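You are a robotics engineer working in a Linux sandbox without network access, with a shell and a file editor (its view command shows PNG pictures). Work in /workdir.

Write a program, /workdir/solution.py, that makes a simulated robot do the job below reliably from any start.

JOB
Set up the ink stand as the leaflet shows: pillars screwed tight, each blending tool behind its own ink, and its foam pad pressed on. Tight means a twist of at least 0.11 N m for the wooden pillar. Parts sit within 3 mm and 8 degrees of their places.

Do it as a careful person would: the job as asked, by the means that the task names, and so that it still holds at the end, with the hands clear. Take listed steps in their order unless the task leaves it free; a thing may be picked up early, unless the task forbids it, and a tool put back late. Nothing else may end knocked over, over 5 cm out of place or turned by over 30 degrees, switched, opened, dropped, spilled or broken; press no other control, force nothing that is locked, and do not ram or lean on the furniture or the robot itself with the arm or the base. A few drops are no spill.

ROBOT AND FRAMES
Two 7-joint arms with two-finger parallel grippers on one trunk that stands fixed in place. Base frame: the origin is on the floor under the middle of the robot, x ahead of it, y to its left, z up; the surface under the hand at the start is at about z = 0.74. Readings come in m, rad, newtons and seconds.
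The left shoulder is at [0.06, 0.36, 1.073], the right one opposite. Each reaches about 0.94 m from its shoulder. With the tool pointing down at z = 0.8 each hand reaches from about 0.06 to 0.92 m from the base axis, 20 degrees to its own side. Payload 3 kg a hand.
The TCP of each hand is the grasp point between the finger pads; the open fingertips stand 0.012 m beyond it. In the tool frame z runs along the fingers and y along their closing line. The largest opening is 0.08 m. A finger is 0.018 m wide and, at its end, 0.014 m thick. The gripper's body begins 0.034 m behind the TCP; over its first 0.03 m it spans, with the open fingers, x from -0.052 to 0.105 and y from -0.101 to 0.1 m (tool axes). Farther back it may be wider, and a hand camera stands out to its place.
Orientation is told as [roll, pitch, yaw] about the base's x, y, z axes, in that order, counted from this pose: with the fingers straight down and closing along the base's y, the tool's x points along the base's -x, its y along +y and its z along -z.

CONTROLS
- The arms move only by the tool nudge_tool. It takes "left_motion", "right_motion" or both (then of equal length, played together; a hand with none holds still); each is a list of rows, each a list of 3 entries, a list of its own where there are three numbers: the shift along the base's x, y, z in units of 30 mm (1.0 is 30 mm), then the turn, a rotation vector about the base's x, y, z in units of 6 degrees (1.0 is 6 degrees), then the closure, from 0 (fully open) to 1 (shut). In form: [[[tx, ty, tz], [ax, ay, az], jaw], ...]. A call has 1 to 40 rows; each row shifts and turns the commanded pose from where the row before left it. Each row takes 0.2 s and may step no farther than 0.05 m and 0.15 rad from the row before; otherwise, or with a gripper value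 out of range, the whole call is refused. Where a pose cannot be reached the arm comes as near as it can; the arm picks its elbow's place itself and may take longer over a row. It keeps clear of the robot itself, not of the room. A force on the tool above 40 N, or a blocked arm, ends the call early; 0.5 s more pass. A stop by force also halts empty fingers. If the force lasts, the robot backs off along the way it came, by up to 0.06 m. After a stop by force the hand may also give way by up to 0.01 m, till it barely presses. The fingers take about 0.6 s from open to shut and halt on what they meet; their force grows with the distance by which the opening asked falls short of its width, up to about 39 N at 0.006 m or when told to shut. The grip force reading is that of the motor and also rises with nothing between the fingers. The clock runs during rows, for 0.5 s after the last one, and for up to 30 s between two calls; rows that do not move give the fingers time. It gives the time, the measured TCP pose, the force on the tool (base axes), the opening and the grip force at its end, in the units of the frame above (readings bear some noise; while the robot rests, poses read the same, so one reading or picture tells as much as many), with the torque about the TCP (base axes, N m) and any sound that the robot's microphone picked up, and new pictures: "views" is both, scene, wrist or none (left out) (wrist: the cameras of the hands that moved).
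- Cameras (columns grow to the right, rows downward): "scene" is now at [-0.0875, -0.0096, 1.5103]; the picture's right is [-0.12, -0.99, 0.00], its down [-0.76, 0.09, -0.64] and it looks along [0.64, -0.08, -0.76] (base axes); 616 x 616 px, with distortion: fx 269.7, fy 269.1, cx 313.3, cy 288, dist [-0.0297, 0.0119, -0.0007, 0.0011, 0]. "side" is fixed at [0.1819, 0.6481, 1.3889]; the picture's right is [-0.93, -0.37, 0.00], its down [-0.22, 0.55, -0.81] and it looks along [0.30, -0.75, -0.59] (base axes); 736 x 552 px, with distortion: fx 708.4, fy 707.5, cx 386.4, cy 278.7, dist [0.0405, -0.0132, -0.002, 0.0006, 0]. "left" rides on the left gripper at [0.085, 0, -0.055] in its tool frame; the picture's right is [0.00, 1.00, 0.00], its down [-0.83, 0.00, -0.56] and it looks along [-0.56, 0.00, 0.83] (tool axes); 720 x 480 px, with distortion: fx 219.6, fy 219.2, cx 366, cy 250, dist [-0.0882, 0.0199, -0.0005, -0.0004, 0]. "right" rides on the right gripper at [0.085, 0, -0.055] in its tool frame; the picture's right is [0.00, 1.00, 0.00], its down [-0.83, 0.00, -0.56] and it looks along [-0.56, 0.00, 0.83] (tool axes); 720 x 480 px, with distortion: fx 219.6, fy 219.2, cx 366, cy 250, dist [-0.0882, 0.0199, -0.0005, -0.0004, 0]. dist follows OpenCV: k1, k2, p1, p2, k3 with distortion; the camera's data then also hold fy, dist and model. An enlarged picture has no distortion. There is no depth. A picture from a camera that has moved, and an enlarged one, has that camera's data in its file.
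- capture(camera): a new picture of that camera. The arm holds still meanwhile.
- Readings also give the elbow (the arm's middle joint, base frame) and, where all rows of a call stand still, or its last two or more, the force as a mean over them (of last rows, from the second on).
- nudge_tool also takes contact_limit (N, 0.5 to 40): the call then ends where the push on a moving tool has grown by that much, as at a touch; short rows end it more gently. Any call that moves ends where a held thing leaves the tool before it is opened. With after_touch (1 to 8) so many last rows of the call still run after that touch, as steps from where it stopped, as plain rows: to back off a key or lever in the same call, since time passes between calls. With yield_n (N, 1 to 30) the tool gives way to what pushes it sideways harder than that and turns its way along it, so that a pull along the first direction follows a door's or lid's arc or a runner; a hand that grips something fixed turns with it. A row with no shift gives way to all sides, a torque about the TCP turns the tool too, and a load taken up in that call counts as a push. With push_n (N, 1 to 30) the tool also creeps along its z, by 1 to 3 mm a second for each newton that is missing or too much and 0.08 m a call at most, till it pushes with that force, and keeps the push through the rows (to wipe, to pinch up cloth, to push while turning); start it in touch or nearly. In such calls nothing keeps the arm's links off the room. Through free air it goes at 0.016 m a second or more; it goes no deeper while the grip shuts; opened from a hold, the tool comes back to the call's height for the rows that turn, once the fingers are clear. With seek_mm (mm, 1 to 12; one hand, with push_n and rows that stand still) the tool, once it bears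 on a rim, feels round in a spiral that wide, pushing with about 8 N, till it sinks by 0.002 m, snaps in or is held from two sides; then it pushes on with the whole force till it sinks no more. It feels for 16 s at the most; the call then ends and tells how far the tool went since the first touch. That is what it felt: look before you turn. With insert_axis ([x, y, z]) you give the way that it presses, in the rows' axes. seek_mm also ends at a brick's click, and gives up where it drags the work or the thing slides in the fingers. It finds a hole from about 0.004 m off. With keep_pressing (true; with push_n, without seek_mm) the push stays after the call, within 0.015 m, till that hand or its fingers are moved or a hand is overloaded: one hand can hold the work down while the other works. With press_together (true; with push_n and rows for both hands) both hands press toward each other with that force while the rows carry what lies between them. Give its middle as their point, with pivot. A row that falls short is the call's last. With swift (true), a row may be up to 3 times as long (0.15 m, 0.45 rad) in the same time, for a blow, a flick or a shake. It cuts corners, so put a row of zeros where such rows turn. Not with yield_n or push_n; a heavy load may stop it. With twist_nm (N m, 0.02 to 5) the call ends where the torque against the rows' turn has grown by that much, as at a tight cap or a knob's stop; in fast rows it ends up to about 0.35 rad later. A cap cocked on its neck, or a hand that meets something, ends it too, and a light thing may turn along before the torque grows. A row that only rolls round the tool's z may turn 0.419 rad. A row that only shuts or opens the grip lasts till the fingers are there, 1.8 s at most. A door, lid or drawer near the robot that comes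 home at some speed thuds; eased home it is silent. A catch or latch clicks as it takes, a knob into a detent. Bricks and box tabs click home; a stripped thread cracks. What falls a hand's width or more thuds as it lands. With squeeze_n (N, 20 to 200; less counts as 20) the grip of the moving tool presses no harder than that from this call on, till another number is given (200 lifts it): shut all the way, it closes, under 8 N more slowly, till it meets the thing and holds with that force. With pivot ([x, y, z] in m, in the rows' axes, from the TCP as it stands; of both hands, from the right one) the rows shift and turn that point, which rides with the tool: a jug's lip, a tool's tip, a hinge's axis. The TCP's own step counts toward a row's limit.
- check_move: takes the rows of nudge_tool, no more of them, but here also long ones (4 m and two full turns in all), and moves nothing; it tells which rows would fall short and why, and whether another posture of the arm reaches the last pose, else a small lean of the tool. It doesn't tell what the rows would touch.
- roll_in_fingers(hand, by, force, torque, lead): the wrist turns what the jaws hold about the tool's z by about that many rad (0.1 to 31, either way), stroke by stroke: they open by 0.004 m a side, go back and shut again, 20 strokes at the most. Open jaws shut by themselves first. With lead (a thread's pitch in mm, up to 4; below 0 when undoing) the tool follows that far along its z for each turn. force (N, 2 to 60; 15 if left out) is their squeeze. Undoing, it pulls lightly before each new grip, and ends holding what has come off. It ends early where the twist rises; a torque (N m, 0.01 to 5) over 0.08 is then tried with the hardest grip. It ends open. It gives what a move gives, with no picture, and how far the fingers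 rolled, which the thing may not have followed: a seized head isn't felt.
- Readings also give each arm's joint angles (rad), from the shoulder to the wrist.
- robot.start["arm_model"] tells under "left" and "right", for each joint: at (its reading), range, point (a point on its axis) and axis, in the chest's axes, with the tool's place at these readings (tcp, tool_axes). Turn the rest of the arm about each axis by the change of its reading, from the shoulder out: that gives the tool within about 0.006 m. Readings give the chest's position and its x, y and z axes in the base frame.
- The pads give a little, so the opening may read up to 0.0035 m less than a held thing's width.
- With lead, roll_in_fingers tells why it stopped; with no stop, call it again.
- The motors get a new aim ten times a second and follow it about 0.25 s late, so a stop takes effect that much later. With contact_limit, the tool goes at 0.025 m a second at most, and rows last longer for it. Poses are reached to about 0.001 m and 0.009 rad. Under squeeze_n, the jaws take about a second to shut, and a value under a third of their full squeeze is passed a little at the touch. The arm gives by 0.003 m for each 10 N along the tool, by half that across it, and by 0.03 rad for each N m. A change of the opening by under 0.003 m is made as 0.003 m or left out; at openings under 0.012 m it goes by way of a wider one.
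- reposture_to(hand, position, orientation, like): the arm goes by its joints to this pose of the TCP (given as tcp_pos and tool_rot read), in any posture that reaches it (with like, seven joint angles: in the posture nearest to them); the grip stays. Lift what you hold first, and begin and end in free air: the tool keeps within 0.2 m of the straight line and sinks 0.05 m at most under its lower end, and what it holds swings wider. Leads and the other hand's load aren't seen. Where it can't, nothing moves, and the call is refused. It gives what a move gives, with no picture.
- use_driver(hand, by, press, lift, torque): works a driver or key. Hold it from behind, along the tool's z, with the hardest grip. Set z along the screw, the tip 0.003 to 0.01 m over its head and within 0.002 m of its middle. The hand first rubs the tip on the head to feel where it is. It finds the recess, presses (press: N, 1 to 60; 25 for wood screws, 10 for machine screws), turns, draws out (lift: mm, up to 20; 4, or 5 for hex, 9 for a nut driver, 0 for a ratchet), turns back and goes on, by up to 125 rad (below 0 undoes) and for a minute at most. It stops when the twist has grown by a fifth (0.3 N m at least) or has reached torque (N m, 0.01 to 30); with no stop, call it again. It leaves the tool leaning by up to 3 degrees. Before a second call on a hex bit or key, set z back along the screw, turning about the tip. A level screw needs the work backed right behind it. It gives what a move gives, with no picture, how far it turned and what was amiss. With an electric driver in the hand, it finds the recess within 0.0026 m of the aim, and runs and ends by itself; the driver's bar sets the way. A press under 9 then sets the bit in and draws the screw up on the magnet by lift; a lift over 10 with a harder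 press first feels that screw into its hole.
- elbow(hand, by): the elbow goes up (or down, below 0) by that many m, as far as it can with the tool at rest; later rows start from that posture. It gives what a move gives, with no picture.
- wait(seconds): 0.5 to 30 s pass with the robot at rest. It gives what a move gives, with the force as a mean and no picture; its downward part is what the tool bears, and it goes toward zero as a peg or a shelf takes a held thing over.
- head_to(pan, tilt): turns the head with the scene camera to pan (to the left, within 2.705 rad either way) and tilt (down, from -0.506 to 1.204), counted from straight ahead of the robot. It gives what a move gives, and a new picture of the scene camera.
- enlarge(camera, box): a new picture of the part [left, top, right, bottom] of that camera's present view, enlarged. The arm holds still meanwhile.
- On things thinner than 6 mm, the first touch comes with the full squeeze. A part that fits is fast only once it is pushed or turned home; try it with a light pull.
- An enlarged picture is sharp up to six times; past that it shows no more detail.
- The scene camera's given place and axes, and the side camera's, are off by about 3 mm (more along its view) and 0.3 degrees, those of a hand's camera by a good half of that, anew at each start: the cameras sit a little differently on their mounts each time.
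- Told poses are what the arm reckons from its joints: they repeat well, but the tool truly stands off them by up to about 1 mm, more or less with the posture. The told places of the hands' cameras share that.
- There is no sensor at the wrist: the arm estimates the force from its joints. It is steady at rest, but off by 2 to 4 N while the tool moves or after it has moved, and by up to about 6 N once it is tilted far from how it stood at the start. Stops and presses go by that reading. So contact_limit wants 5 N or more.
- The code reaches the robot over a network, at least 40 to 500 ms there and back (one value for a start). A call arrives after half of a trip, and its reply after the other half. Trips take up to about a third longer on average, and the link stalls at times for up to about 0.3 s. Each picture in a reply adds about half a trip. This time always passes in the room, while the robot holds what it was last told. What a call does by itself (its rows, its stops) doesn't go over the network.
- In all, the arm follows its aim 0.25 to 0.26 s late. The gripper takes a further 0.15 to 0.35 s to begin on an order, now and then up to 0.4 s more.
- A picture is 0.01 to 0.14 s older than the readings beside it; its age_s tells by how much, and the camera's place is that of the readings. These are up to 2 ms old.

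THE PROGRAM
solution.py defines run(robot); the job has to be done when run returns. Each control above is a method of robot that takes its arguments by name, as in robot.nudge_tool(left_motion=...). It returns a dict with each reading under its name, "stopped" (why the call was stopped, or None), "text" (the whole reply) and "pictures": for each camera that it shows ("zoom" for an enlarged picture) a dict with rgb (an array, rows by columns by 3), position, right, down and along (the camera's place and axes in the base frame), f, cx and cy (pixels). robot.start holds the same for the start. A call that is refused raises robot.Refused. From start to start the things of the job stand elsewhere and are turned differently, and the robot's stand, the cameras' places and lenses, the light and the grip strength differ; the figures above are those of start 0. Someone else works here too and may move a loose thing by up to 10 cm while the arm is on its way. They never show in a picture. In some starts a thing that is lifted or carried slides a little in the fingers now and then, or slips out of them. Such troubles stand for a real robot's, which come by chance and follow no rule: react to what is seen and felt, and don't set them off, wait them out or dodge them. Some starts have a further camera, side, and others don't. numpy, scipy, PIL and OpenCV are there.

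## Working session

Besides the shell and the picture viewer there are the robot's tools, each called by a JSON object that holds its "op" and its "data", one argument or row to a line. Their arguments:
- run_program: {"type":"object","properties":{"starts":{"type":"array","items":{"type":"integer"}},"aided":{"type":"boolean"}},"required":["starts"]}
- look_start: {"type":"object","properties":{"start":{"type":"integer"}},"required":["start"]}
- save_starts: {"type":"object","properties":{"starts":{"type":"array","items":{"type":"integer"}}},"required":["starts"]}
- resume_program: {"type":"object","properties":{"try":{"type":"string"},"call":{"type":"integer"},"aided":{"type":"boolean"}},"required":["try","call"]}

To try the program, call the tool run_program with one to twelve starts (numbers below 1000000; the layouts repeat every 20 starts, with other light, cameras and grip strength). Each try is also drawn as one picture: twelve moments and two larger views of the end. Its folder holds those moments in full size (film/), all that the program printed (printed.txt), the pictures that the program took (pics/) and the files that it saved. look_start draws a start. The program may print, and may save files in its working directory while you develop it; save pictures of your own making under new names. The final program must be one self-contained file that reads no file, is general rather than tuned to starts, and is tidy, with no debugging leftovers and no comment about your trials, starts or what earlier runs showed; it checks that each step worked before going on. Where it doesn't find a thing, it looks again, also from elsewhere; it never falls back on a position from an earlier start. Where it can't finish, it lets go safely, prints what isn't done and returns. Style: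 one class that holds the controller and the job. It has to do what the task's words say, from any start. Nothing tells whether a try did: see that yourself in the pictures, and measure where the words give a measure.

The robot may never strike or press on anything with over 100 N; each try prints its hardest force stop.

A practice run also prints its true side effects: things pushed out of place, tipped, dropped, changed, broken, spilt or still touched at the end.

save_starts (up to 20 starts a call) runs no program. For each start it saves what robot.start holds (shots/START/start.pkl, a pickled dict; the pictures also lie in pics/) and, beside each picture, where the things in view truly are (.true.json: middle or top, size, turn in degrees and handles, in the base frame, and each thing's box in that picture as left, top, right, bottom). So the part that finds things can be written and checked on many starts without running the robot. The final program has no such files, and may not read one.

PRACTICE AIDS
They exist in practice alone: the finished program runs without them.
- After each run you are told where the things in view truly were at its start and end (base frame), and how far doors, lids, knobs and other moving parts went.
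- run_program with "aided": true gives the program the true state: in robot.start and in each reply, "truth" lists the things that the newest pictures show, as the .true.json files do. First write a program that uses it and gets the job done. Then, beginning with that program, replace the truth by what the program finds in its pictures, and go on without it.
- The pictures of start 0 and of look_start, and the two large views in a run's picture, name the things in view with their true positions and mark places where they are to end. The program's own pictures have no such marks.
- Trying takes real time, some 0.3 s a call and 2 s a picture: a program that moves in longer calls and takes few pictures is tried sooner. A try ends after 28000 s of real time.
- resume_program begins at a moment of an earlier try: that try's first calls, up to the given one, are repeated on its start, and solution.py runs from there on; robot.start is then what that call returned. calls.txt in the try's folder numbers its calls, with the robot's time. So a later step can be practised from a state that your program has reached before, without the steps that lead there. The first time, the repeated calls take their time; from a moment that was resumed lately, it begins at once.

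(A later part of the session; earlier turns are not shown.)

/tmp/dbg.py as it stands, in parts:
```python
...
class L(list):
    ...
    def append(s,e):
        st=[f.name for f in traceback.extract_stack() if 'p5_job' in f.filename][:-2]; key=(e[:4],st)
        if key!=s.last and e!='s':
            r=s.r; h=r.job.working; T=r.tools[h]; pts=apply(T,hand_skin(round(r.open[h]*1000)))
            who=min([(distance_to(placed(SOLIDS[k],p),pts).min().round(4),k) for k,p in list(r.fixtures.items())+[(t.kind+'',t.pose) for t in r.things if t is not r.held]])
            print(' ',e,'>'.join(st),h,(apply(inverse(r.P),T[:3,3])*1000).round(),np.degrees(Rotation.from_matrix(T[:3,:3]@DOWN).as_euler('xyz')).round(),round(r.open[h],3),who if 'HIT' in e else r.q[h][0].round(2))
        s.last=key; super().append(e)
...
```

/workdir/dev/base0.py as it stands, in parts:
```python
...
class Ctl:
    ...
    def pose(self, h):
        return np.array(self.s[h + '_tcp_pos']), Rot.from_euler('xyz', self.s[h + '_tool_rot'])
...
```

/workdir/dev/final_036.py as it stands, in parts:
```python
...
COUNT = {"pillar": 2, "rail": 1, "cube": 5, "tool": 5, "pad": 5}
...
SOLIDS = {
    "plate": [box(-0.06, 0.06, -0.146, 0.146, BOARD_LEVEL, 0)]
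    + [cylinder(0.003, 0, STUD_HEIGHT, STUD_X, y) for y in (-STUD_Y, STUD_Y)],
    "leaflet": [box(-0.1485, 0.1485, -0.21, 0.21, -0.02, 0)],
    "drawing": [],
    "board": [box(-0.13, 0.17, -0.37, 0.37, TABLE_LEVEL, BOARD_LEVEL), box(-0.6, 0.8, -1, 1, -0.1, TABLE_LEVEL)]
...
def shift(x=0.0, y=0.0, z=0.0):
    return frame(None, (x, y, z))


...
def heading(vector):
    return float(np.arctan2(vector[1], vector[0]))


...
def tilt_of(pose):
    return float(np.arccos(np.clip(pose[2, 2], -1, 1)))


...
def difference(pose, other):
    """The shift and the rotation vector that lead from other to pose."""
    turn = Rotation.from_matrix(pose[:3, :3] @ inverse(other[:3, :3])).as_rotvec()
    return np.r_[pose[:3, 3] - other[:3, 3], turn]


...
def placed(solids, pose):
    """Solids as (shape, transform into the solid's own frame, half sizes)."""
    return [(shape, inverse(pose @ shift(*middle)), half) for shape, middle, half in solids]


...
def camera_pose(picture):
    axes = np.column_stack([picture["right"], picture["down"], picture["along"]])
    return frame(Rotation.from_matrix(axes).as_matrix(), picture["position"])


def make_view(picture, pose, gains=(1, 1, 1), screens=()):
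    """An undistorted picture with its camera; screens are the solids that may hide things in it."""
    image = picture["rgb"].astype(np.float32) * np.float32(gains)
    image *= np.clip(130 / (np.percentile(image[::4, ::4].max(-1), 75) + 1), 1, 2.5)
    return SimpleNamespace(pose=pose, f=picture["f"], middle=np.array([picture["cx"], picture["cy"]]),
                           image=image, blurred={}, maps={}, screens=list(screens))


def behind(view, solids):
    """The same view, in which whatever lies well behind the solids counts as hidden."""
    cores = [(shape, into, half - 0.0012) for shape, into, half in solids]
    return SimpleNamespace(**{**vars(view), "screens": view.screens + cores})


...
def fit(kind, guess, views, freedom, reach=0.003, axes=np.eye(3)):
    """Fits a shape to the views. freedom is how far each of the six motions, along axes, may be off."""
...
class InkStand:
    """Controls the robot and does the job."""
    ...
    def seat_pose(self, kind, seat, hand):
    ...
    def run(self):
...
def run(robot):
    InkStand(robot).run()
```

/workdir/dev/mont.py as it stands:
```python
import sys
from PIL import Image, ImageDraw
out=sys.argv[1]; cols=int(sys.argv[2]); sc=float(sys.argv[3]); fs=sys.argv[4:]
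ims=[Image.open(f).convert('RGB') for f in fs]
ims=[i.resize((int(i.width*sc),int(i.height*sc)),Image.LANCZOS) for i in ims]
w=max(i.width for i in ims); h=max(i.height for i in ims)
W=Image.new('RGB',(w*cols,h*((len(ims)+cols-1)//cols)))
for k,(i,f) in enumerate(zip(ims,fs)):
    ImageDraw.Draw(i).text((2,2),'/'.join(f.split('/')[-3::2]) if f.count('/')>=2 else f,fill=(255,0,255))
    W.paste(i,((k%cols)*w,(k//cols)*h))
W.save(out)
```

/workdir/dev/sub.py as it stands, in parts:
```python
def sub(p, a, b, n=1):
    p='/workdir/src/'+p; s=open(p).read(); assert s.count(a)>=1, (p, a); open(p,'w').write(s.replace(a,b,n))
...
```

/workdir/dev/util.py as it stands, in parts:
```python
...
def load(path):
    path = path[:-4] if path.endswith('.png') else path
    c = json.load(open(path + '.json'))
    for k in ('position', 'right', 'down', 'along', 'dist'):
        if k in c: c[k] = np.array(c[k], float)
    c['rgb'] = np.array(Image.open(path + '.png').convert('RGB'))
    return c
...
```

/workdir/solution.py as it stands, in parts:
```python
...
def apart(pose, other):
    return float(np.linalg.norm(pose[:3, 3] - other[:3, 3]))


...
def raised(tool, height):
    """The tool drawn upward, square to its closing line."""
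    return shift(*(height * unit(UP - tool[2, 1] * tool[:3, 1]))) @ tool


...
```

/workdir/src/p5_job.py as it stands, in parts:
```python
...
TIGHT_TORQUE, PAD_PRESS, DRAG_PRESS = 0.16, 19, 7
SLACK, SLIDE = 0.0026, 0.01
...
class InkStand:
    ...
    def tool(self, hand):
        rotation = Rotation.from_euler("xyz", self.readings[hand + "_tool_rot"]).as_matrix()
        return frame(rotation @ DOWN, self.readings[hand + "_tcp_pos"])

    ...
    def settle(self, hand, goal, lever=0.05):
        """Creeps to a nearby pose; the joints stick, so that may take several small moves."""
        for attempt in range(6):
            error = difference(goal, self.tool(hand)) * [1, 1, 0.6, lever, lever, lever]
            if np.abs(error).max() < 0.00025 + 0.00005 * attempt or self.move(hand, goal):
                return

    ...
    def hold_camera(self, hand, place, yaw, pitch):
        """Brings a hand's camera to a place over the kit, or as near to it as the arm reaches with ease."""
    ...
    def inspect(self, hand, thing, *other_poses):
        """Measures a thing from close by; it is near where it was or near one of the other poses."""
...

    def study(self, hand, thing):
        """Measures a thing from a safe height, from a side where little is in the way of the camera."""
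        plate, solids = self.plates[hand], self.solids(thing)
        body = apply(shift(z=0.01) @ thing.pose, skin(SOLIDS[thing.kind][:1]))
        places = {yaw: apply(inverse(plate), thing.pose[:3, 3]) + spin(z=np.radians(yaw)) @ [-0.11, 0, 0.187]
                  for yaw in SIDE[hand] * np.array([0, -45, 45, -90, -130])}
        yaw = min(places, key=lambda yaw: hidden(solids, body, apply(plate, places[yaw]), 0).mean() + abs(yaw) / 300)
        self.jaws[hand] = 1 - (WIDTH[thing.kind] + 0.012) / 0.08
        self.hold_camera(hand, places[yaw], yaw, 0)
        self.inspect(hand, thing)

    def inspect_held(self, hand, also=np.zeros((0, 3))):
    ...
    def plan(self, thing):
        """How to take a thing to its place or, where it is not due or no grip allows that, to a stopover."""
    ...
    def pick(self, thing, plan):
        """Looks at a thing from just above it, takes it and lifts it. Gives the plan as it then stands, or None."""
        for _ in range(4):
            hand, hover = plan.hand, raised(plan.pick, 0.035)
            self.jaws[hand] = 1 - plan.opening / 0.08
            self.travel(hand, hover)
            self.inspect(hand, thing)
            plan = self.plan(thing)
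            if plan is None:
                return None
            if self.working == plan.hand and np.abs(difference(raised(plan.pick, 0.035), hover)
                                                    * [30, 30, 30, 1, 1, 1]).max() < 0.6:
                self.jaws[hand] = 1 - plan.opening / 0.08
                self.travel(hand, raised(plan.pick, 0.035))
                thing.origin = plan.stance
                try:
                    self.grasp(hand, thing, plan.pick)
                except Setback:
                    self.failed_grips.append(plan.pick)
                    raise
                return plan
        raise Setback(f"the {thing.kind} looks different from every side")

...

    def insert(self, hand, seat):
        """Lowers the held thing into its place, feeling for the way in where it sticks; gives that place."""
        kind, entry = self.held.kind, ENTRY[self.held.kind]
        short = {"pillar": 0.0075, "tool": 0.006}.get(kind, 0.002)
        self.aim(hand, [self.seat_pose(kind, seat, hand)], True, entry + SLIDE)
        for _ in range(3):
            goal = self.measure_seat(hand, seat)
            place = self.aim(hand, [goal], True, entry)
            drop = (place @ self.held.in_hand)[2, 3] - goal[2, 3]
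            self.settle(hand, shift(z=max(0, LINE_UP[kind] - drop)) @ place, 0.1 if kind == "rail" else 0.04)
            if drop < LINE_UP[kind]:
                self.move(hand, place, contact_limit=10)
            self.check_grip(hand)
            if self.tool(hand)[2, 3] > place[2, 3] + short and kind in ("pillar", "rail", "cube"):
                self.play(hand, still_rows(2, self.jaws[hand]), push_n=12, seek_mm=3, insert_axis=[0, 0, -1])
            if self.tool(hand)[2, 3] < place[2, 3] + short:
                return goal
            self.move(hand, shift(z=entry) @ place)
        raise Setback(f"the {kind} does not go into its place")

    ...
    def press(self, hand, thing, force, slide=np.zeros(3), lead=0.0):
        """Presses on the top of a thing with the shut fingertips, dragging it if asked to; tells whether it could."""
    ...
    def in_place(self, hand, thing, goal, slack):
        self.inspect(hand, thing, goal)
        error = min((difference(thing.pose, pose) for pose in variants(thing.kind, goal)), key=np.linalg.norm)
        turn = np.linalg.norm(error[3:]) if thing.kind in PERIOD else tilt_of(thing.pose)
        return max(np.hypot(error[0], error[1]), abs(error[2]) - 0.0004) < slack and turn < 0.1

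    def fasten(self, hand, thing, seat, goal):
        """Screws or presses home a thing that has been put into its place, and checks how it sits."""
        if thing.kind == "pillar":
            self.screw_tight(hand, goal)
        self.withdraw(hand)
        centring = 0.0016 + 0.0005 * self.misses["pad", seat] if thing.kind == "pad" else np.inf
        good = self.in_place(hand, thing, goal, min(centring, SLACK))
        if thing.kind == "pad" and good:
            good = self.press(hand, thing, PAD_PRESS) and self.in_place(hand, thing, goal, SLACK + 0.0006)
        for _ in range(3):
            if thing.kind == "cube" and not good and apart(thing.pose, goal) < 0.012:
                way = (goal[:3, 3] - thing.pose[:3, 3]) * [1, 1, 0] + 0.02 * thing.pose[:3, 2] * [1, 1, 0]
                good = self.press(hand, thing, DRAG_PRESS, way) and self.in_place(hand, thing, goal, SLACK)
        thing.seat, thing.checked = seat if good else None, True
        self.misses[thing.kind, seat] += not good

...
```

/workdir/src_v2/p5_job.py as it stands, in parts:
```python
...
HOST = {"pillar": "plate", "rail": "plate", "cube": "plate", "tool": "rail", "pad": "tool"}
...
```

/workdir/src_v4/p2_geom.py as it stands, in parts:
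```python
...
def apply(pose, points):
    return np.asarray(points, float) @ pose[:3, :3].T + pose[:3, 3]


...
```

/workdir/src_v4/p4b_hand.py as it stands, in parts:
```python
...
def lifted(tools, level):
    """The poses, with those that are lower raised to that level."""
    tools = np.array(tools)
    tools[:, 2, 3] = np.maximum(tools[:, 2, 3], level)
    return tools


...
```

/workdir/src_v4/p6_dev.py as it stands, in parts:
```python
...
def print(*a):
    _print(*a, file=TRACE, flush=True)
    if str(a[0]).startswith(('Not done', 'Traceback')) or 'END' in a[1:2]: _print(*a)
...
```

View /tmp/m86.png

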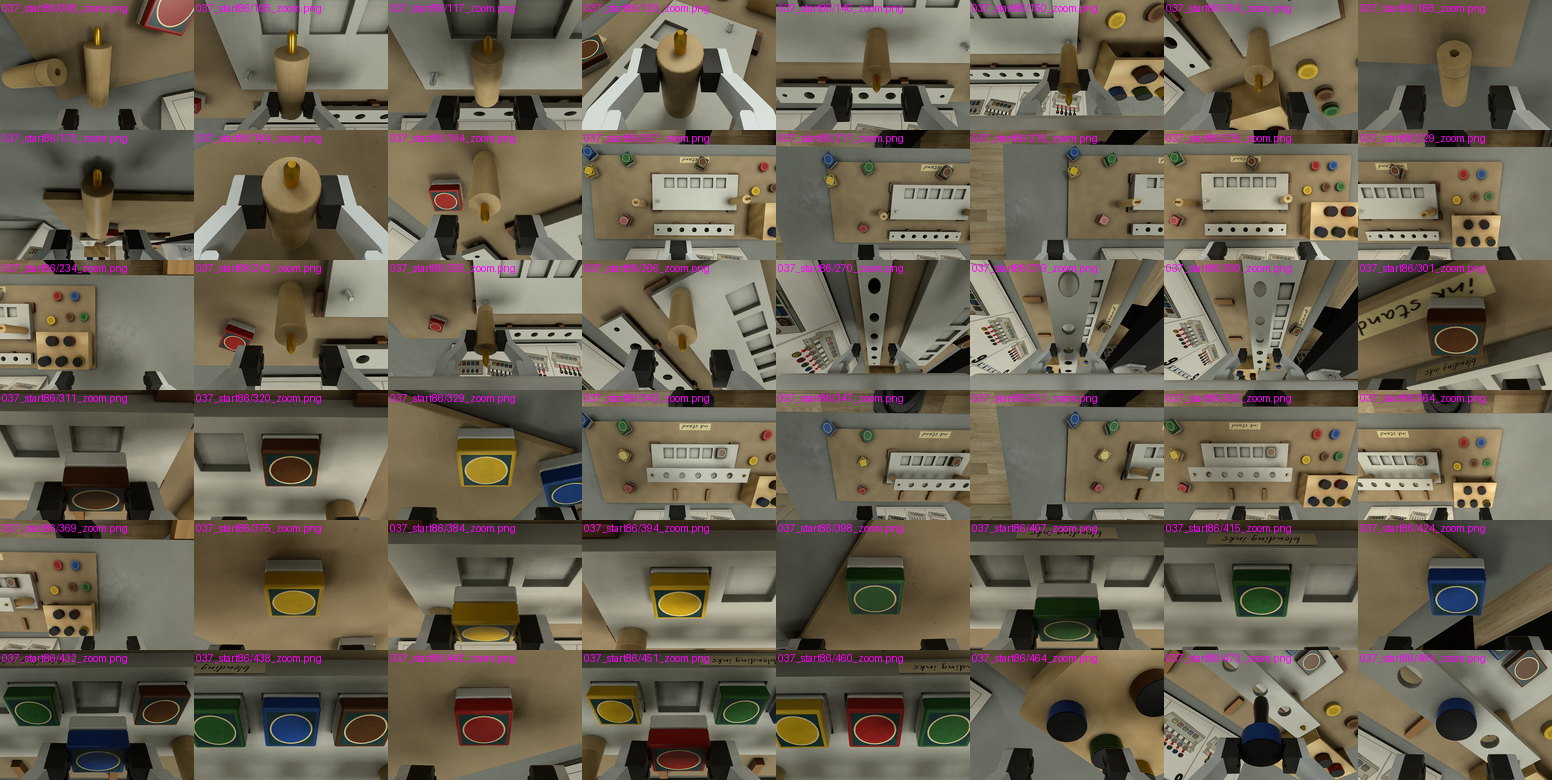

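View /tmp/m89.png

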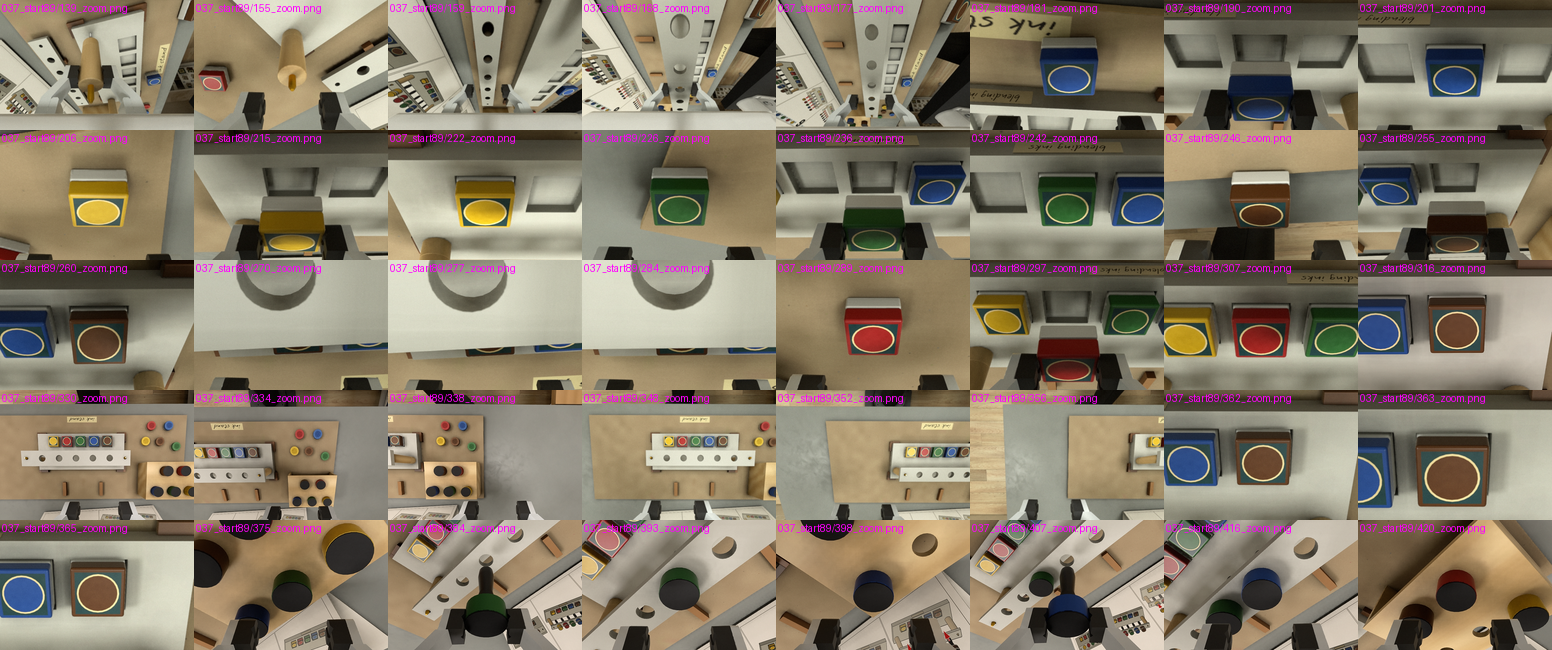

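```bash
cd /workdir && P=runs/037_start89/pics; python dev/mont.py /tmp/m89b.png 3 0.7 $P/246_zoom.png $P/255_zoom.png $P/260_zoom.png $P/316_zoom.png $P/362_zoom.png $P/624_zoom.png; sed -n 232,330p runs/037_start89/calls.txt | awk '{printf "%s:%s:%s  ", $1,$2,substr($4,1,3)} END{print ""}'; cat $P/260_zoom.json | head -c 900
```

```text
232:624.8:nud  233:626.3:nud  234:628.1:nud  235:628.4:enl  236:631.1:nud  237:632.9:nud  238:634.4:nud  239:637.2:nud  240:638.7:nud  241:640.3:nud  242:640.6:enl  243:642.7:nud  244:644.6:nud  245:646.1:nud  246:648.7:nud  247:650.3:nud  248:652.0:nud  249:652.3:enl  250:656.0:nud  251:658.0:rep  252:662.0:nud  253:662.2:enl  254:664.5:nud  255:666.8:nud  256:668.8:nud  257:670.4:nud  258:672.0:nud  259:677.2:rep  260:682.3:nud  261:682.6:enl  262:684.3:nud  263:685.5:nud  264:686.7:nud  265:687.8:nud  266:689.0:nud  267:690.1:nud  268:691.5:nud  269:693.1:nud  270:693.3:enl  271:695.9:nud  272:698.6:rep  273:700.6:nud  274:702.7:rep  275:703.8:nud  276:705.4:nud  277:708.3:rep  278:709.4:nud  279:709.7:enl  280:731.3:nud  281:732.5:nud  282:734.0:rep  283:735.9:nud  284:737.5:nud  285:739.1:nud  286:740.7:nud  287:742.5:nud  288:744.2:nud  289:745.4:nud  290:748.4:rep  291:749.6:nud  292:749.8:enl  293:751.1:nud  294:753.5:rep  295:754.6:nud  296:754.9:enl  297:756.2:nud  298:758.7:rep  299:760.6:nud  300:760.9:enl  301:762.2:nud  302:764.7:rep  303:765.9:nud  304:767.1:nud  305:769.3:rep  306:770.4:nud  307:772.6:rep  308:773.8:nud  309:774.0:enl  310:775.3:nud  311:777.7:rep  312:778.8:nud  313:779.1:enl  314:780.4:nud  315:782.8:rep  316:784.7:nud  317:784.9:enl  318:795.5:nud  319:797.9:rep  320:799.8:nud  321:801.6:rep  322:802.7:nud  323:803.0:enl  324:803.4:enl  325:805.2:nud  326:805.4:enl  327:807.6:nud  328:810.4:rep  329:812.3:nud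  330:814.8:rep  
{"position": [0.3896, 0.1077, 0.864], "right": [0.0036, 1.0, 0.0017], "down": [0.6251, -0.0036, 0.7805], "along": [0.7805, -0.0018, -0.6251], "f": 851.8, "cx": 369.8, "cy": 321.0, "age_s": 0.03}
```

View /tmp/m89b.png

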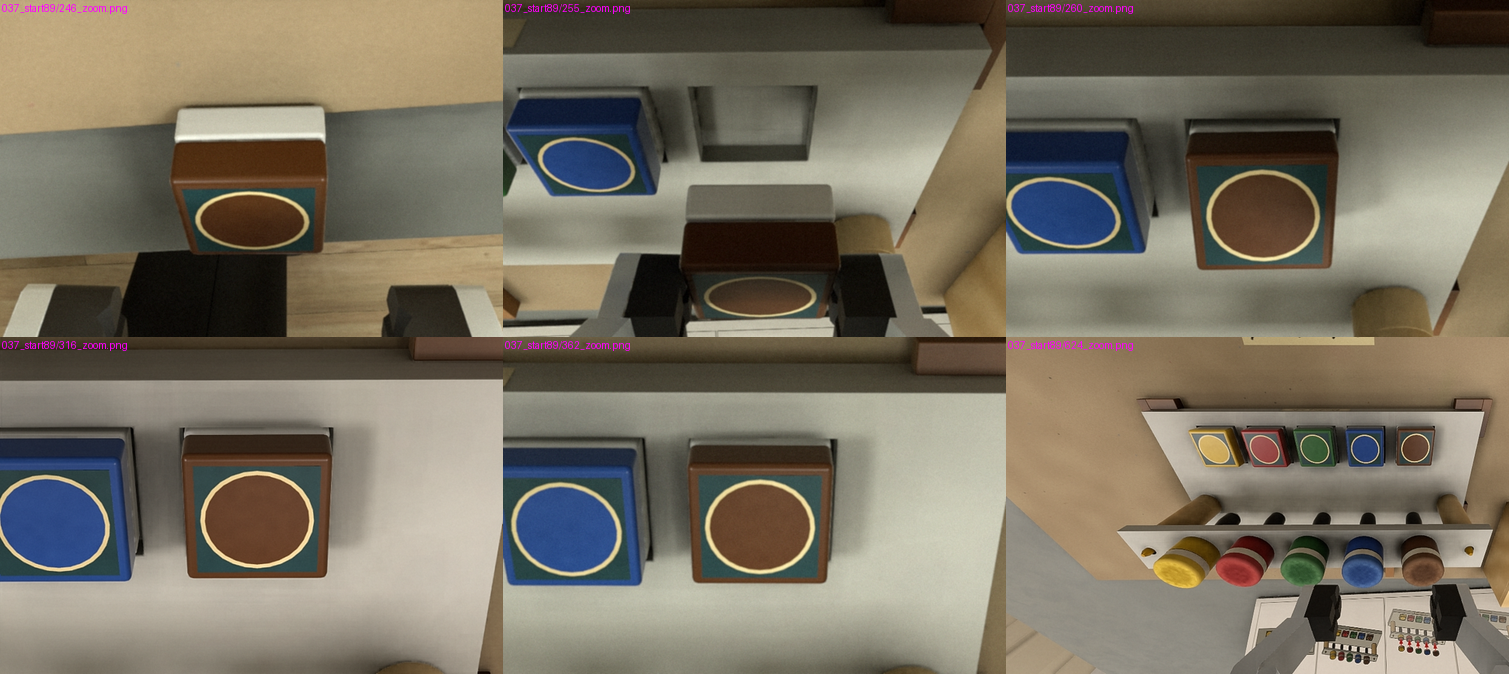

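```bash
cd /workdir && cat > dev/t_end.py <<'E'
"""Measures every seated part in the two last views of each run."""
import sys, glob, json, re, importlib.util, numpy as np
from PIL import Image
spec = importlib.util.spec_from_file_location('S', '/workdir/dev/final_036.py'); S = importlib.util.module_from_spec(spec); spec.loader.exec_module(S)
def view(f):
    p = json.load(open(f[:-4] + '.json')); p['rgb'] = np.array(Image.open(f).convert('RGB'))
    return S.make_view(p, S.camera_pose(p))
def num(f): return int(f.split('/')[-1].split('_')[0])
if __name__ == '__main__':
  for d in sorted(sum((glob.glob('/workdir/runs/' + g) for g in sys.argv[1:]), [])):
    vs = [view(f) for f in sorted(glob.glob(d + '/pics/*zoom.png'), key=num)[-2:]]
    c = (vs[0].pose[:3, 3] + vs[1].pose[:3, 3]) / 2 + [0.09, 0, 0]
    plate = S.shift(c[0], c[1], 0.768)
    me = S.SimpleNamespace(plates={'h': plate})
    seat = lambda k, i: S.InkStand.seat_pose(me, k, i, 'h')
    parts = [(k, i) for k in S.COUNT for i in range(S.COUNT[k])]
    def sol(skip): return [s for k, i in parts if (k, i) != skip for s in S.placed(S.SOLIDS[k], seat(k, i))]
    plate, q = S.fit('plate', plate, [S.behind(v, sol(None)) for v in vs], [.01, .01, .002, .005, .005, .05], 0.006)
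    me.plates['h'] = plate
    out = f"{d.split('/')[-1]} q{q:.2f} yaw{np.degrees(S.heading(plate[:3,0])):+.1f}"
    for k in ('rail', 'cube', 'pad'):
        rows = []
        for i in range(S.COUNT[k]):
            g = seat(k, i); w = [S.behind(v, sol((k, i)) + S.placed(S.SOLIDS['plate'], plate)) for v in vs]
            p, q = S.fit(k, g, w, [.003] * 3 + [.1] * 3, 0.003)
            e = S.difference(p, g); rows.append((1e3 * np.hypot(*e[:2]), 1e3 * e[2], np.degrees(S.tilt_of(p)), q))
        r = np.array(rows); out += f" | {k} xy {r[:,0].max():.1f} z {r[:,1].min():+.1f}..{r[:,1].max():+.1f} tilt {r[:,2].max():.1f} q {r[:,3].min():.2f}"
    print(out)
E
OMP_NUM_THREADS=1 python dev/t_end.py '036_*' '037_*'
```

```text
036_start70 q0.93 yaw-0.1 | rail xy 0.2 z +0.5..+0.5 tilt 0.4 q 0.98 | cube xy 1.1 z +0.1..+0.5 tilt 1.3 q 0.91 | pad xy 1.4 z +0.3..+0.7 tilt 1.2 q 0.94
036_start71 q0.93 yaw+0.0 | rail xy 0.4 z +0.5..+0.5 tilt 0.4 q 0.98 | cube xy 1.3 z -1.0..+0.2 tilt 1.2 q 0.89 | pad xy 1.9 z +0.1..+0.7 tilt 1.4 q 0.93
036_start72 q0.77 yaw-0.0 | rail xy 0.2 z +0.3..+0.3 tilt 0.2 q 0.98 | cube xy 1.2 z -0.8..+0.3 tilt 1.8 q 0.86 | pad xy 1.2 z -0.2..+0.1 tilt 0.5 q 0.89
036_start73 q0.91 yaw-0.0 | rail xy 0.6 z +0.4..+0.4 tilt 0.4 q 0.98 | cube xy 0.9 z -0.4..+0.4 tilt 1.5 q 0.87 | pad xy 1.6 z +0.1..+0.5 tilt 1.0 q 0.89
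036_start74 q0.91 yaw+0.1 | rail xy 0.1 z +0.4..+0.4 tilt 0.4 q 0.97 | cube xy 0.7 z -0.3..+0.6 tilt 2.4 q 0.85 | pad xy 1.1 z +0.1..+0.4 tilt 0.8 q 0.89
036_start75 q0.93 yaw-0.3 | rail xy 1.2 z +0.4..+0.4 tilt 0.3 q 0.96 | cube xy 1.2 z -0.5..+0.7 tilt 1.8 q 0.85 | pad xy 1.9 z +0.0..+0.5 tilt 1.4 q 0.91
037_start81 q0.90 yaw+0.0 | rail xy 0.5 z +0.4..+0.4 tilt 0.2 q 0.97 | cube xy 1.0 z -0.7..+0.4 tilt 2.9 q 0.84 | pad xy 1.6 z -0.1..+0.1 tilt 0.8 q 0.89
037_start82 q0.91 yaw+0.3 | rail xy 0.9 z +0.5..+0.5 tilt 0.3 q 0.98 | cube xy 0.7 z -0.7..+0.6 tilt 3.5 q 0.85 | pad xy 2.8 z -0.4..+0.3 tilt 9.3 q 0.72
037_start84 q0.81 yaw-0.1 | rail xy 0.8 z +0.4..+0.4 tilt 0.1 q 0.96 | cube xy 0.9 z -0.5..+0.7 tilt 3.2 q 0.85 | pad xy 2.0 z -0.1..+0.6 tilt 1.0 q 0.87
037_start85 q0.94 yaw-0.0 | rail xy 0.6 z +0.5..+0.5 tilt 0.2 q 0.98 | cube xy 1.0 z -0.8..-0.1 tilt 1.6 q 0.91 | pad xy 1.4 z -0.0..+0.3 tilt 0.9 q 0.93
037_start86 q0.93 yaw-0.0 | rail xy 0.8 z +0.4..+0.4 tilt 0.2 q 0.96 | cube xy 1.0 z +0.3..+0.6 tilt 1.1 q 0.91 | pad xy 2.5 z +0.2..+0.6 tilt 0.9 q 0.93
037_start87 q0.93 yaw-0.1 | rail xy 1.0 z +0.5..+0.5 tilt 0.5 q 0.96 | cube xy 1.0 z -0.2..+0.2 tilt 1.0 q 0.91 | pad xy 1.4 z +0.2..+0.6 tilt 0.8 q 0.90
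037_start88 q0.94 yaw+0.2 | rail xy 0.7 z +0.4..+0.4 tilt 0.5 q 0.99 | cube xy 0.8 z -0.2..+0.5 tilt 2.3 q 0.90 | pad xy 1.8 z +0.1..+0.5 tilt 0.8 q 0.94
037_start89 q0.95 yaw-0.0 | rail xy 1.2 z +0.3..+0.3 tilt 0.6 q 0.98 | cube xy 1.1 z -0.2..+0.7 tilt 1.9 q 0.91 | pad xy 1.3 z +0.2..+0.7 tilt 0.7 q 0.93
```

```bash
cd /workdir && cat > dev/t_end2.py <<'E'
"""Signed offsets of rail holes, tools and pads from their places on the plate."""
import sys; sys.path.insert(0, '/workdir/dev')
from t_end import *
np.set_printoptions(precision=1, suppress=True, linewidth=200, sign='+')
A = []
for d in sorted(sum((glob.glob('/workdir/runs/' + g) for g in sys.argv[1:]), [])):
    vs = [view(f) for f in sorted(glob.glob(d + '/pics/*zoom.png'), key=num)[-2:]]
    c = (vs[0].pose[:3, 3] + vs[1].pose[:3, 3]) / 2 + [0.09, 0, 0]
    plate = S.shift(c[0], c[1], 0.768); me = S.SimpleNamespace(plates={'h': plate})
    seat = lambda k, i: S.InkStand.seat_pose(me, k, i, 'h')
    parts = [(k, i) for k in S.COUNT for i in range(S.COUNT[k])]
    def sol(skip): return [s for k, i in parts if (k, i) != skip for s in S.placed(S.SOLIDS[k], seat(k, i))]
    for r in (0.006, 0.002): plate, q = S.fit('plate', plate, [S.behind(v, sol(None)) for v in vs], [.01, .01, .002, .0005, .0005, .05], r)
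    me.plates['h'] = plate
    def f(k, i):
        w = [S.behind(v, sol((k, i))) for v in vs]
        return max((S.fit(k, S.shift(x, y) @ seat(k, i), w, [.003, .003, .0006, .005, .005, .02], 0.002) for x, y in ((0,0),(.0015,0),(-.0015,0))), key=lambda r: r[1])
    rail = f('rail', 0)[0]
    R = np.array([1e3 * (S.apply(rail, (0, y, 0)) - seat('tool', i)[:3, 3])[:2] for i, y in enumerate(S.PLACES_Y)])
    T = np.array([1e3 * (f('tool', i)[0] - seat('tool', i))[:2, 3] for i in range(5)])
    Pq = [f('pad', i) for i in range(5)]
    P = np.array([1e3 * (Pq[i][0] - seat('pad', i))[:2, 3] for i in range(5)])
    print(d.split('/')[-1], 'rail', R.mean(0), 'tool x', T[:, 0], 'y', T[:, 1], 'pad x', P[:, 0], 'y', P[:, 1], 'q%.2f' % min(p[1] for p in Pq)); A.append([R, T, P])
A = np.array(A); np.set_printoptions(precision=2)
for n, v in (('rail', A[:, 0]), ('tool-rail', A[:, 1] - A[:, 0]), ('tool', A[:, 1]), ('pad-tool', A[:, 2] - A[:, 1]), ('pad', A[:, 2])):
    v = v.reshape(-1, 2); print(n, 'mean', v.mean(0), 'sd', v.std(0), 'max %.2f' % np.linalg.norm(v, axis=1).max())
E
OMP_NUM_THREADS=1 python dev/t_end2.py '036_*' '037_*'; python - <<'E'
from PIL import Image
a=[Image.open(f'/workdir/runs/037_start82/pics/{n}_zoom.png').crop((60,230,680,400)).resize((1550,425),Image.LANCZOS) for n in (575,579)]
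W=Image.new('RGB',(1550,850)); W.paste(a[0],(0,0)); W.paste(a[1],(0,425)); W.save('/tmp/p82.png')
E
```

```text
036_start70 rail [-0.1 +0. ] tool x [+1.6 +1.1 +0.5 +1.1 +0.1] y [-0.8 -1.1 -0.1 -0.4 -0.4] pad x [+1.  +0.6 -1.  +1.1 +0.1] y [-0.4 -0.4 +0.9 +0.1 +0.4] q0.94
036_start71 rail [+0.3 +0.3] tool x [+2.3 +1.3 +1.2 +1.  +1.4] y [+0.3 -0.9 -0.8 -0.6 -0.8] pad x [+1.7 +0.9 +1.3 +0.2 +0.7] y [+0.6 -0.2 -1.2 -0.4 -0.2] q0.92
036_start72 rail [+0.1 +0.2] tool x [+0.7 +0.5 +1.  +2.  +0.3] y [+0.2 -0.4 -0.6 -0.6 -0.7] pad x [-0.4 +0.2 +0.9 +0.5 +0. ] y [-0.6 +0.3 -1.  -0.5 -0.7] q0.89
036_start73 rail [-0.3 +0.3] tool x [+0.  +0.1 +0.5 +0.9 +1.1] y [+0.5 +0.8 +0.1 -0.8 -0.4] pad x [-1.5 -0.3 +0.6 +0.1 +0.3] y [+0.7 +0.9 +0.1 -0.6 -0.6] q0.90
036_start74 rail [-0.1 -0.1] tool x [+1.2 -0.  +0.9 +0.7 +0.5] y [+0.6 -0.4 +0.1 +0.1 -0.7] pad x [+0.6 -0.2 +1.  +0.4 -0.1] y [+0.3 -0.  +0.3 +0.3 -0.5] q0.90
036_start75 rail [-0.4 +1.3] tool x [-0.4 +0.1 -0.2 +1.1 -0.2] y [+0.9 +0.7 +0.3 +1.1 +1.6] pad x [-0.9 -1.8 -1.7 +0.2 -0.1] y [+0.9 +0.7 +0.8 +1.7 +2.1] q0.91
037_start81 rail [-0.4 +0.3] tool x [-0.  +0.  +0.6 +0.3 +0.3] y [+0.  -0.3 +0.1 -0.1 -0.3] pad x [-0.9 -0.9 -0.2 -1.7 -0.5] y [+0.6 +0.4 +0.5 +0.4 +1.2] q0.89
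037_start82 rail [+0.7 +0.2] tool x [+1.4 +2.5 +2.4 +1.1 +2.6] y [+0.3 +0.5 -0.9 -0.4 -1. ] pad x [+0.  +0.9 +2.5 -0.  +2.7] y [-0.3 +1.6 -1.2 +0.2 -1. ] q0.88
037_start84 rail [-0.  +0.5] tool x [+1.2 +0.7 +0.8 +0.8 +0.2] y [+0.1 +0.4 -0.8 +0.8 +0. ] pad x [+0.3 +0.4 -0.  +0.7 -0.7] y [+0.2 +0.8 -0.8 +1.7 +0. ] q0.87
037_start85 rail [-0.2 +0.3] tool x [+0.5 +0.6 +0.4 +1.5 +0.3] y [+1.  +0.2 -0.3 -0.7 -0.5] pad x [+0.1 +0.2 -0.2 +0.9 +0.4] y [+0.3 +0.8 +0.1 +0.1 -0. ] q0.93
037_start86 rail [+0.2 -0.9] tool x [+1.  +0.3 +1.  +1.5 +1.2] y [-1.9 -1.  -0.6 -1.7 -1.4] pad x [+1.6 +0.5 -0.  +0.7 +1. ] y [-2.2 -0.6 -0.2 -1.2 -1.1] q0.92
037_start87 rail [-0.5 -1. ] tool x [+0.2 +0.4 -0.2 +0.1 +0.4] y [-0.7 -1.9 -1.8 -2.  -1.9] pad x [+1.  -0.2 -0.2 -0.3 +0.8] y [-0.7 -1.5 -1.6 -1.6 -1.3] q0.91
037_start88 rail [-0.6 -0.8] tool x [-0.3 +0.2 -0.1 +0.1 +1.2] y [-1.5 -1.7 -0.4 -1.  -1.4] pad x [-0.2 -1.2 -1.6 -0.7 +0.7] y [-1.4 -1.6 +0.5 -0.2 -1. ] q0.94
037_start89 rail [+0.9 +1.3] tool x [+1.1 +1.5 +1.3 +1.2 +1.9] y [+0.8 +0.9 +1.4 +0.9 +0.7] pad x [+0.4 +1.4 -0.  -0.5 +0.8] y [+0.8 +1.3 +2.2 +1.3 +1.7] q0.92
rail mean [-0.05 +0.13] sd [+0.43 +0.67] max 1.58
tool-rail mean [+0.83 -0.44] sd [+0.5 +0.5] max 2.27
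tool mean [+0.78 -0.3 ] sd [+0.69 +0.85] max 2.81
pad-tool mean [-0.6  +0.32] sd [+0.6  +0.42] max 2.00
pad mean [+0.18 +0.02] sd [+0.89 +0.96] max 2.88
```

View /tmp/p82.png

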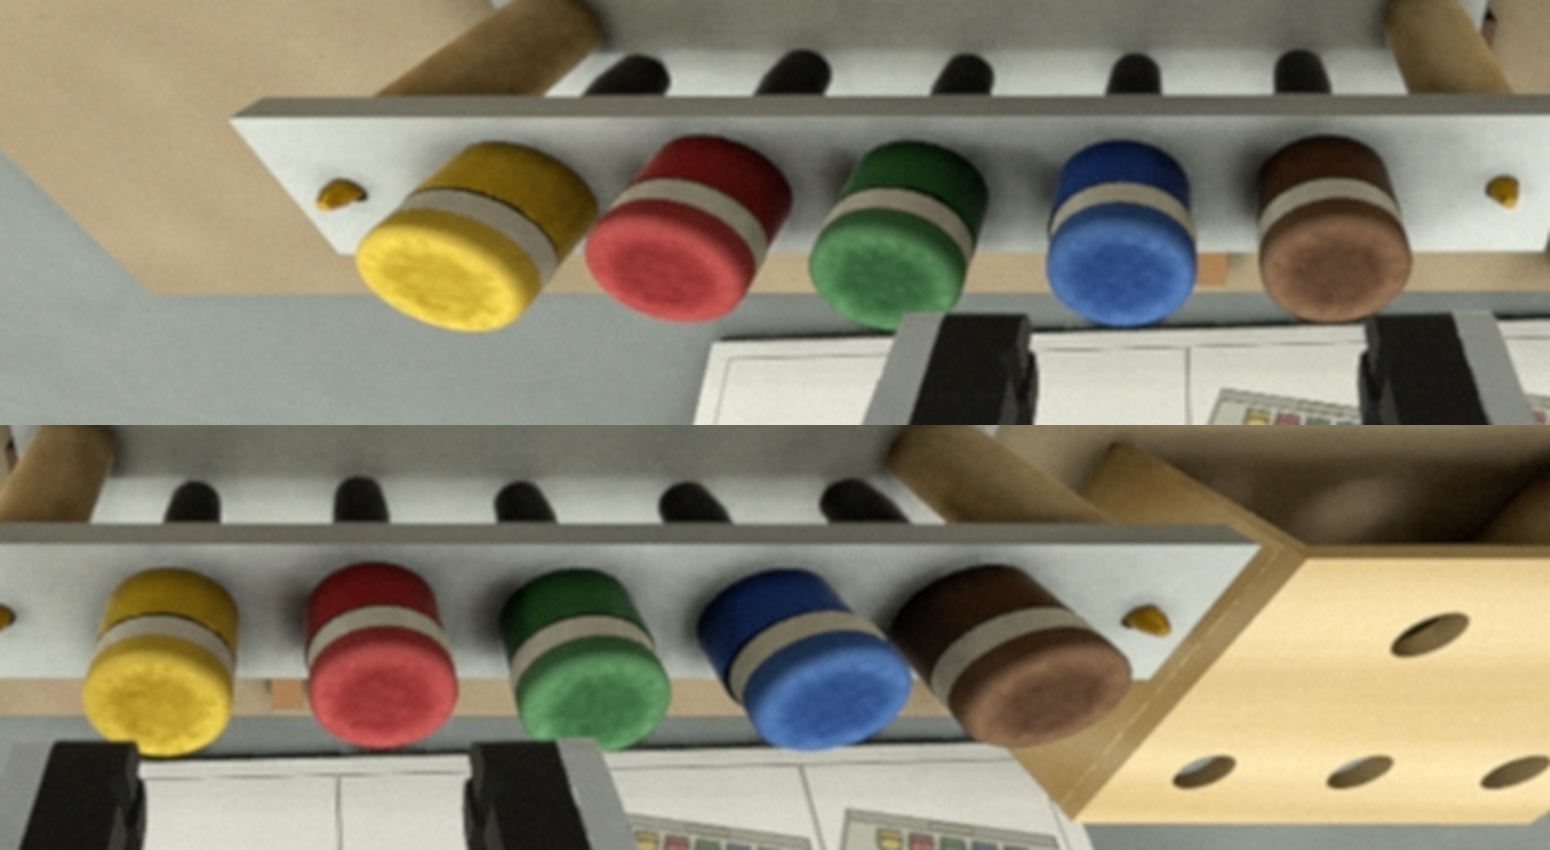

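```bash
cd /workdir; python dev/mont.py /tmp/m75.png 8 0.27 $(ls runs/036_start75/pics/*zoom.png | sort -V | tail -38 | head -32); python - <<'E'
import glob, json
for d in ('036_start70','036_start73','037_start85','036_start71','037_start84','037_start81'):
    fs=sorted(glob.glob(f'/workdir/runs/{d}/pics/*zoom.json'),key=lambda f:int(f.split('/')[-1].split('_')[0]))
    z=[json.load(open(f))['position'][2] for f in fs]
    st=[i for i in range(18,len(fs)) if abs(z[i]-1.078)<.01 and abs(z[i-1]-1.078)>.01]
    print(d,[(fs[i-1].split('/')[-1][:-5],fs[i].split('/')[-1][:-5]) for i in st])
E
```

```text
036_start70 [('174_zoom', '187_zoom')]
036_start73 [('118_zoom', '131_zoom')]
037_start85 [('244_zoom', '255_zoom')]
036_start71 [('210_zoom', '215_zoom')]
037_start84 [('548_zoom', '553_zoom')]
037_start81 [('153_zoom', '159_zoom')]
```

View /tmp/m75.png

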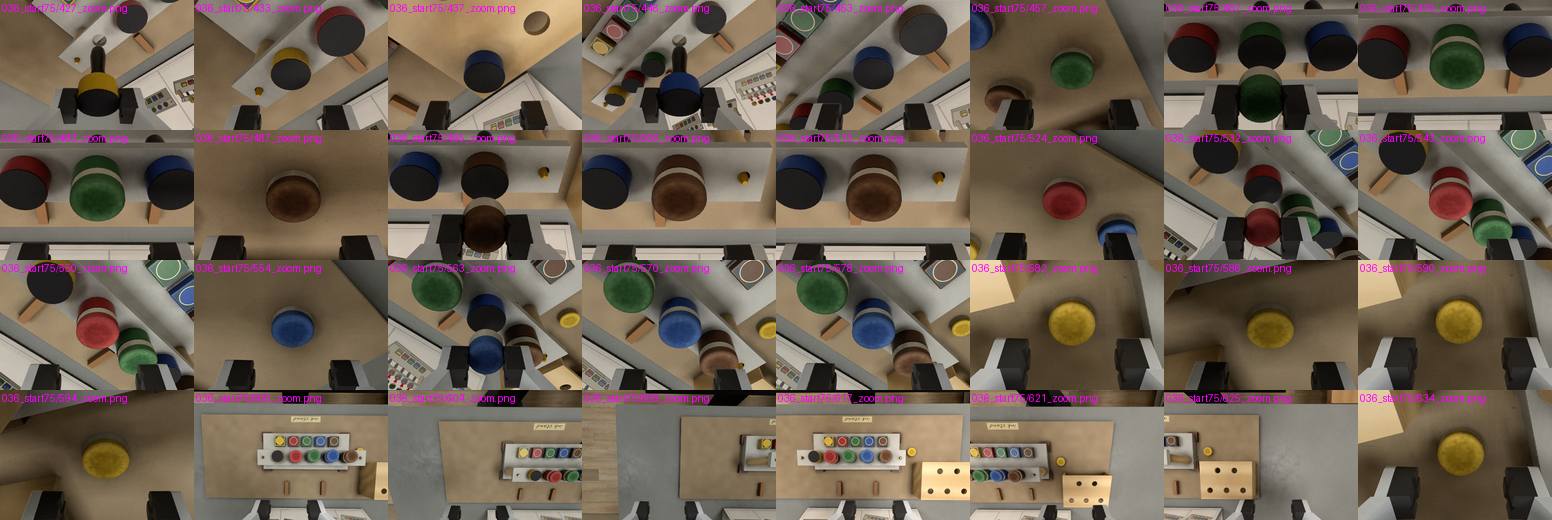

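```bash
cd /workdir && PYTHONPATH=dev python - <<'E'
from sub import *
f='p5_job.py'
sub(f,'''        for _ in range(4):
            hand, hover = plan.hand, raised(plan.pick, 0.035)
''','''        for attempt in range(4):
            hand, hover, expected = plan.hand, raised(plan.pick, 0.035), thing.pose
''')
sub(f,'''            if self.working == plan.hand and np.abs(difference(raised(plan.pick, 0.035), hover)
                                                    * [30, 30, 30, 1, 1, 1]).max() < 0.6:
''','''            same_grip = np.abs(difference(raised(plan.pick, 0.035), hover) * [30, 30, 30, 1, 1, 1]).max() < 0.6
            confirmed = attempt >= 2 and apart(thing.pose, expected) < 0.0015
            if hand == plan.hand and (same_grip or confirmed):
''')
sub(f,'''    def study(self, hand, thing):
''','''    def study(self, hand, thing, *other_poses):
''')
sub(f,'''        self.hold_camera(hand, places[yaw], yaw, 0)
        self.inspect(hand, thing)
''','''        self.hold_camera(hand, places[yaw], yaw, 0)
        self.inspect(hand, thing, *other_poses)
''')
sub(f,'''                good = self.press(hand, thing, DRAG_PRESS, way) and self.in_place(hand, thing, goal, SLACK)
''','''                if self.press(hand, thing, DRAG_PRESS, way):
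                    self.study(hand, thing, goal)
                    good = self.in_place(hand, thing, goal, SLACK)
''')
sub(f,'''    def insert(self, hand, seat):
''','''    def even_out(self, hand, seat, goal, place):
        """Takes up half of a loose host's play, so that it does not add up from part to part; gives the new goal."""
        back = shift(*(self.seat_pose(self.held.kind, seat, hand) - goal)[:2, 3] / 2)
        self.settle(hand, back @ place, 0.02)
        return back @ goal

    def insert(self, hand, seat):
''')
sub(f,'''            if self.tool(hand)[2, 3] < place[2, 3] + short:
                return goal
''','''            if self.tool(hand)[2, 3] < place[2, 3] + short:
                return goal if HOST[kind] == "plate" else self.even_out(hand, seat, goal, place)
''')
E
python dev/build.py final; diff dev/final_036.py solution.py; awk 'length>120{print FNR": "length}' solution.py; grep -n "study" src/p6_dev.py dev/mock.py
```

```text
['/workdir/src/p1_head.py', '/workdir/src/p2_geom.py', '/workdir/src/p3_vision.py', '/workdir/src/p4_find.py', '/workdir/src/p4b_hand.py', '/workdir/src/p5_job.py'] 1708 lines
1184c1184
<     def study(self, hand, thing):
---
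>     def study(self, hand, thing, *other_poses):
1193c1193
<         self.inspect(hand, thing)
---
>         self.inspect(hand, thing, *other_poses)
1372,1373c1372,1373
<         for _ in range(4):
<             hand, hover = plan.hand, raised(plan.pick, 0.035)
---
>         for attempt in range(4):
>             hand, hover, expected = plan.hand, raised(plan.pick, 0.035), thing.pose
1380,1381c1380,1382
<             if self.working == plan.hand and np.abs(difference(raised(plan.pick, 0.035), hover)
<                                                     * [30, 30, 30, 1, 1, 1]).max() < 0.6:
---
>             same_grip = np.abs(difference(raised(plan.pick, 0.035), hover) * [30, 30, 30, 1, 1, 1]).max() < 0.6
>             confirmed = attempt >= 2 and apart(thing.pose, expected) < 0.0015
>             if hand == plan.hand and (same_grip or confirmed):
1440a1442,1447
>     def even_out(self, hand, seat, goal, place):
>         """Takes up half of a loose host's play, so that it does not add up from part to part; gives the new goal."""
>         back = shift(*(self.seat_pose(self.held.kind, seat, hand) - goal)[:2, 3] / 2)
>         self.settle(hand, back @ place, 0.02)
>         return back @ goal
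> 
1457c1464
<                 return goal
---
>                 return goal if HOST[kind] == "plate" else self.even_out(hand, seat, goal, place)
1586c1593,1595
<                 good = self.press(hand, thing, DRAG_PRESS, way) and self.in_place(hand, thing, goal, SLACK)
---
>                 if self.press(hand, thing, DRAG_PRESS, way):
>                     self.study(hand, thing, goal)
>                     good = self.in_place(hand, thing, goal, SLACK)
```

```bash
cd /workdir && PYTHONPATH=dev python - <<'E'
from sub import *
sub('p5_job.py','''        self.settle(hand, back @ place, 0.02)
''','''        self.settle(hand, back @ lifted([place], self.tool(hand)[2, 3])[0], 0.02)
''')
E
python dev/build.py final; OMP_NUM_THREADS=1 python dev/mock.py 0 0 3 15 9; python dev/build.py final
```

```text
['/workdir/src/p1_head.py', '/workdir/src/p2_geom.py', '/workdir/src/p3_vision.py', '/workdir/src/p4_find.py', '/workdir/src/p4b_hand.py', '/workdir/src/p5_job.py'] 1708 lines
0 ok 43s 380 calls 61 sweeps 555s: s s 
3 ok 41s 355 calls 54 sweeps 528s: s 
15 ok 47s 386 calls 63 sweeps 580s: s s 
9 ok 53s 336 calls 49 sweeps 487s:  
['/workdir/src/p1_head.py', '/workdir/src/p2_geom.py', '/workdir/src/p3_vision.py', '/workdir/src/p4_find.py', '/workdir/src/p4b_hand.py', '/workdir/src/p5_job.py'] 1708 lines
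```

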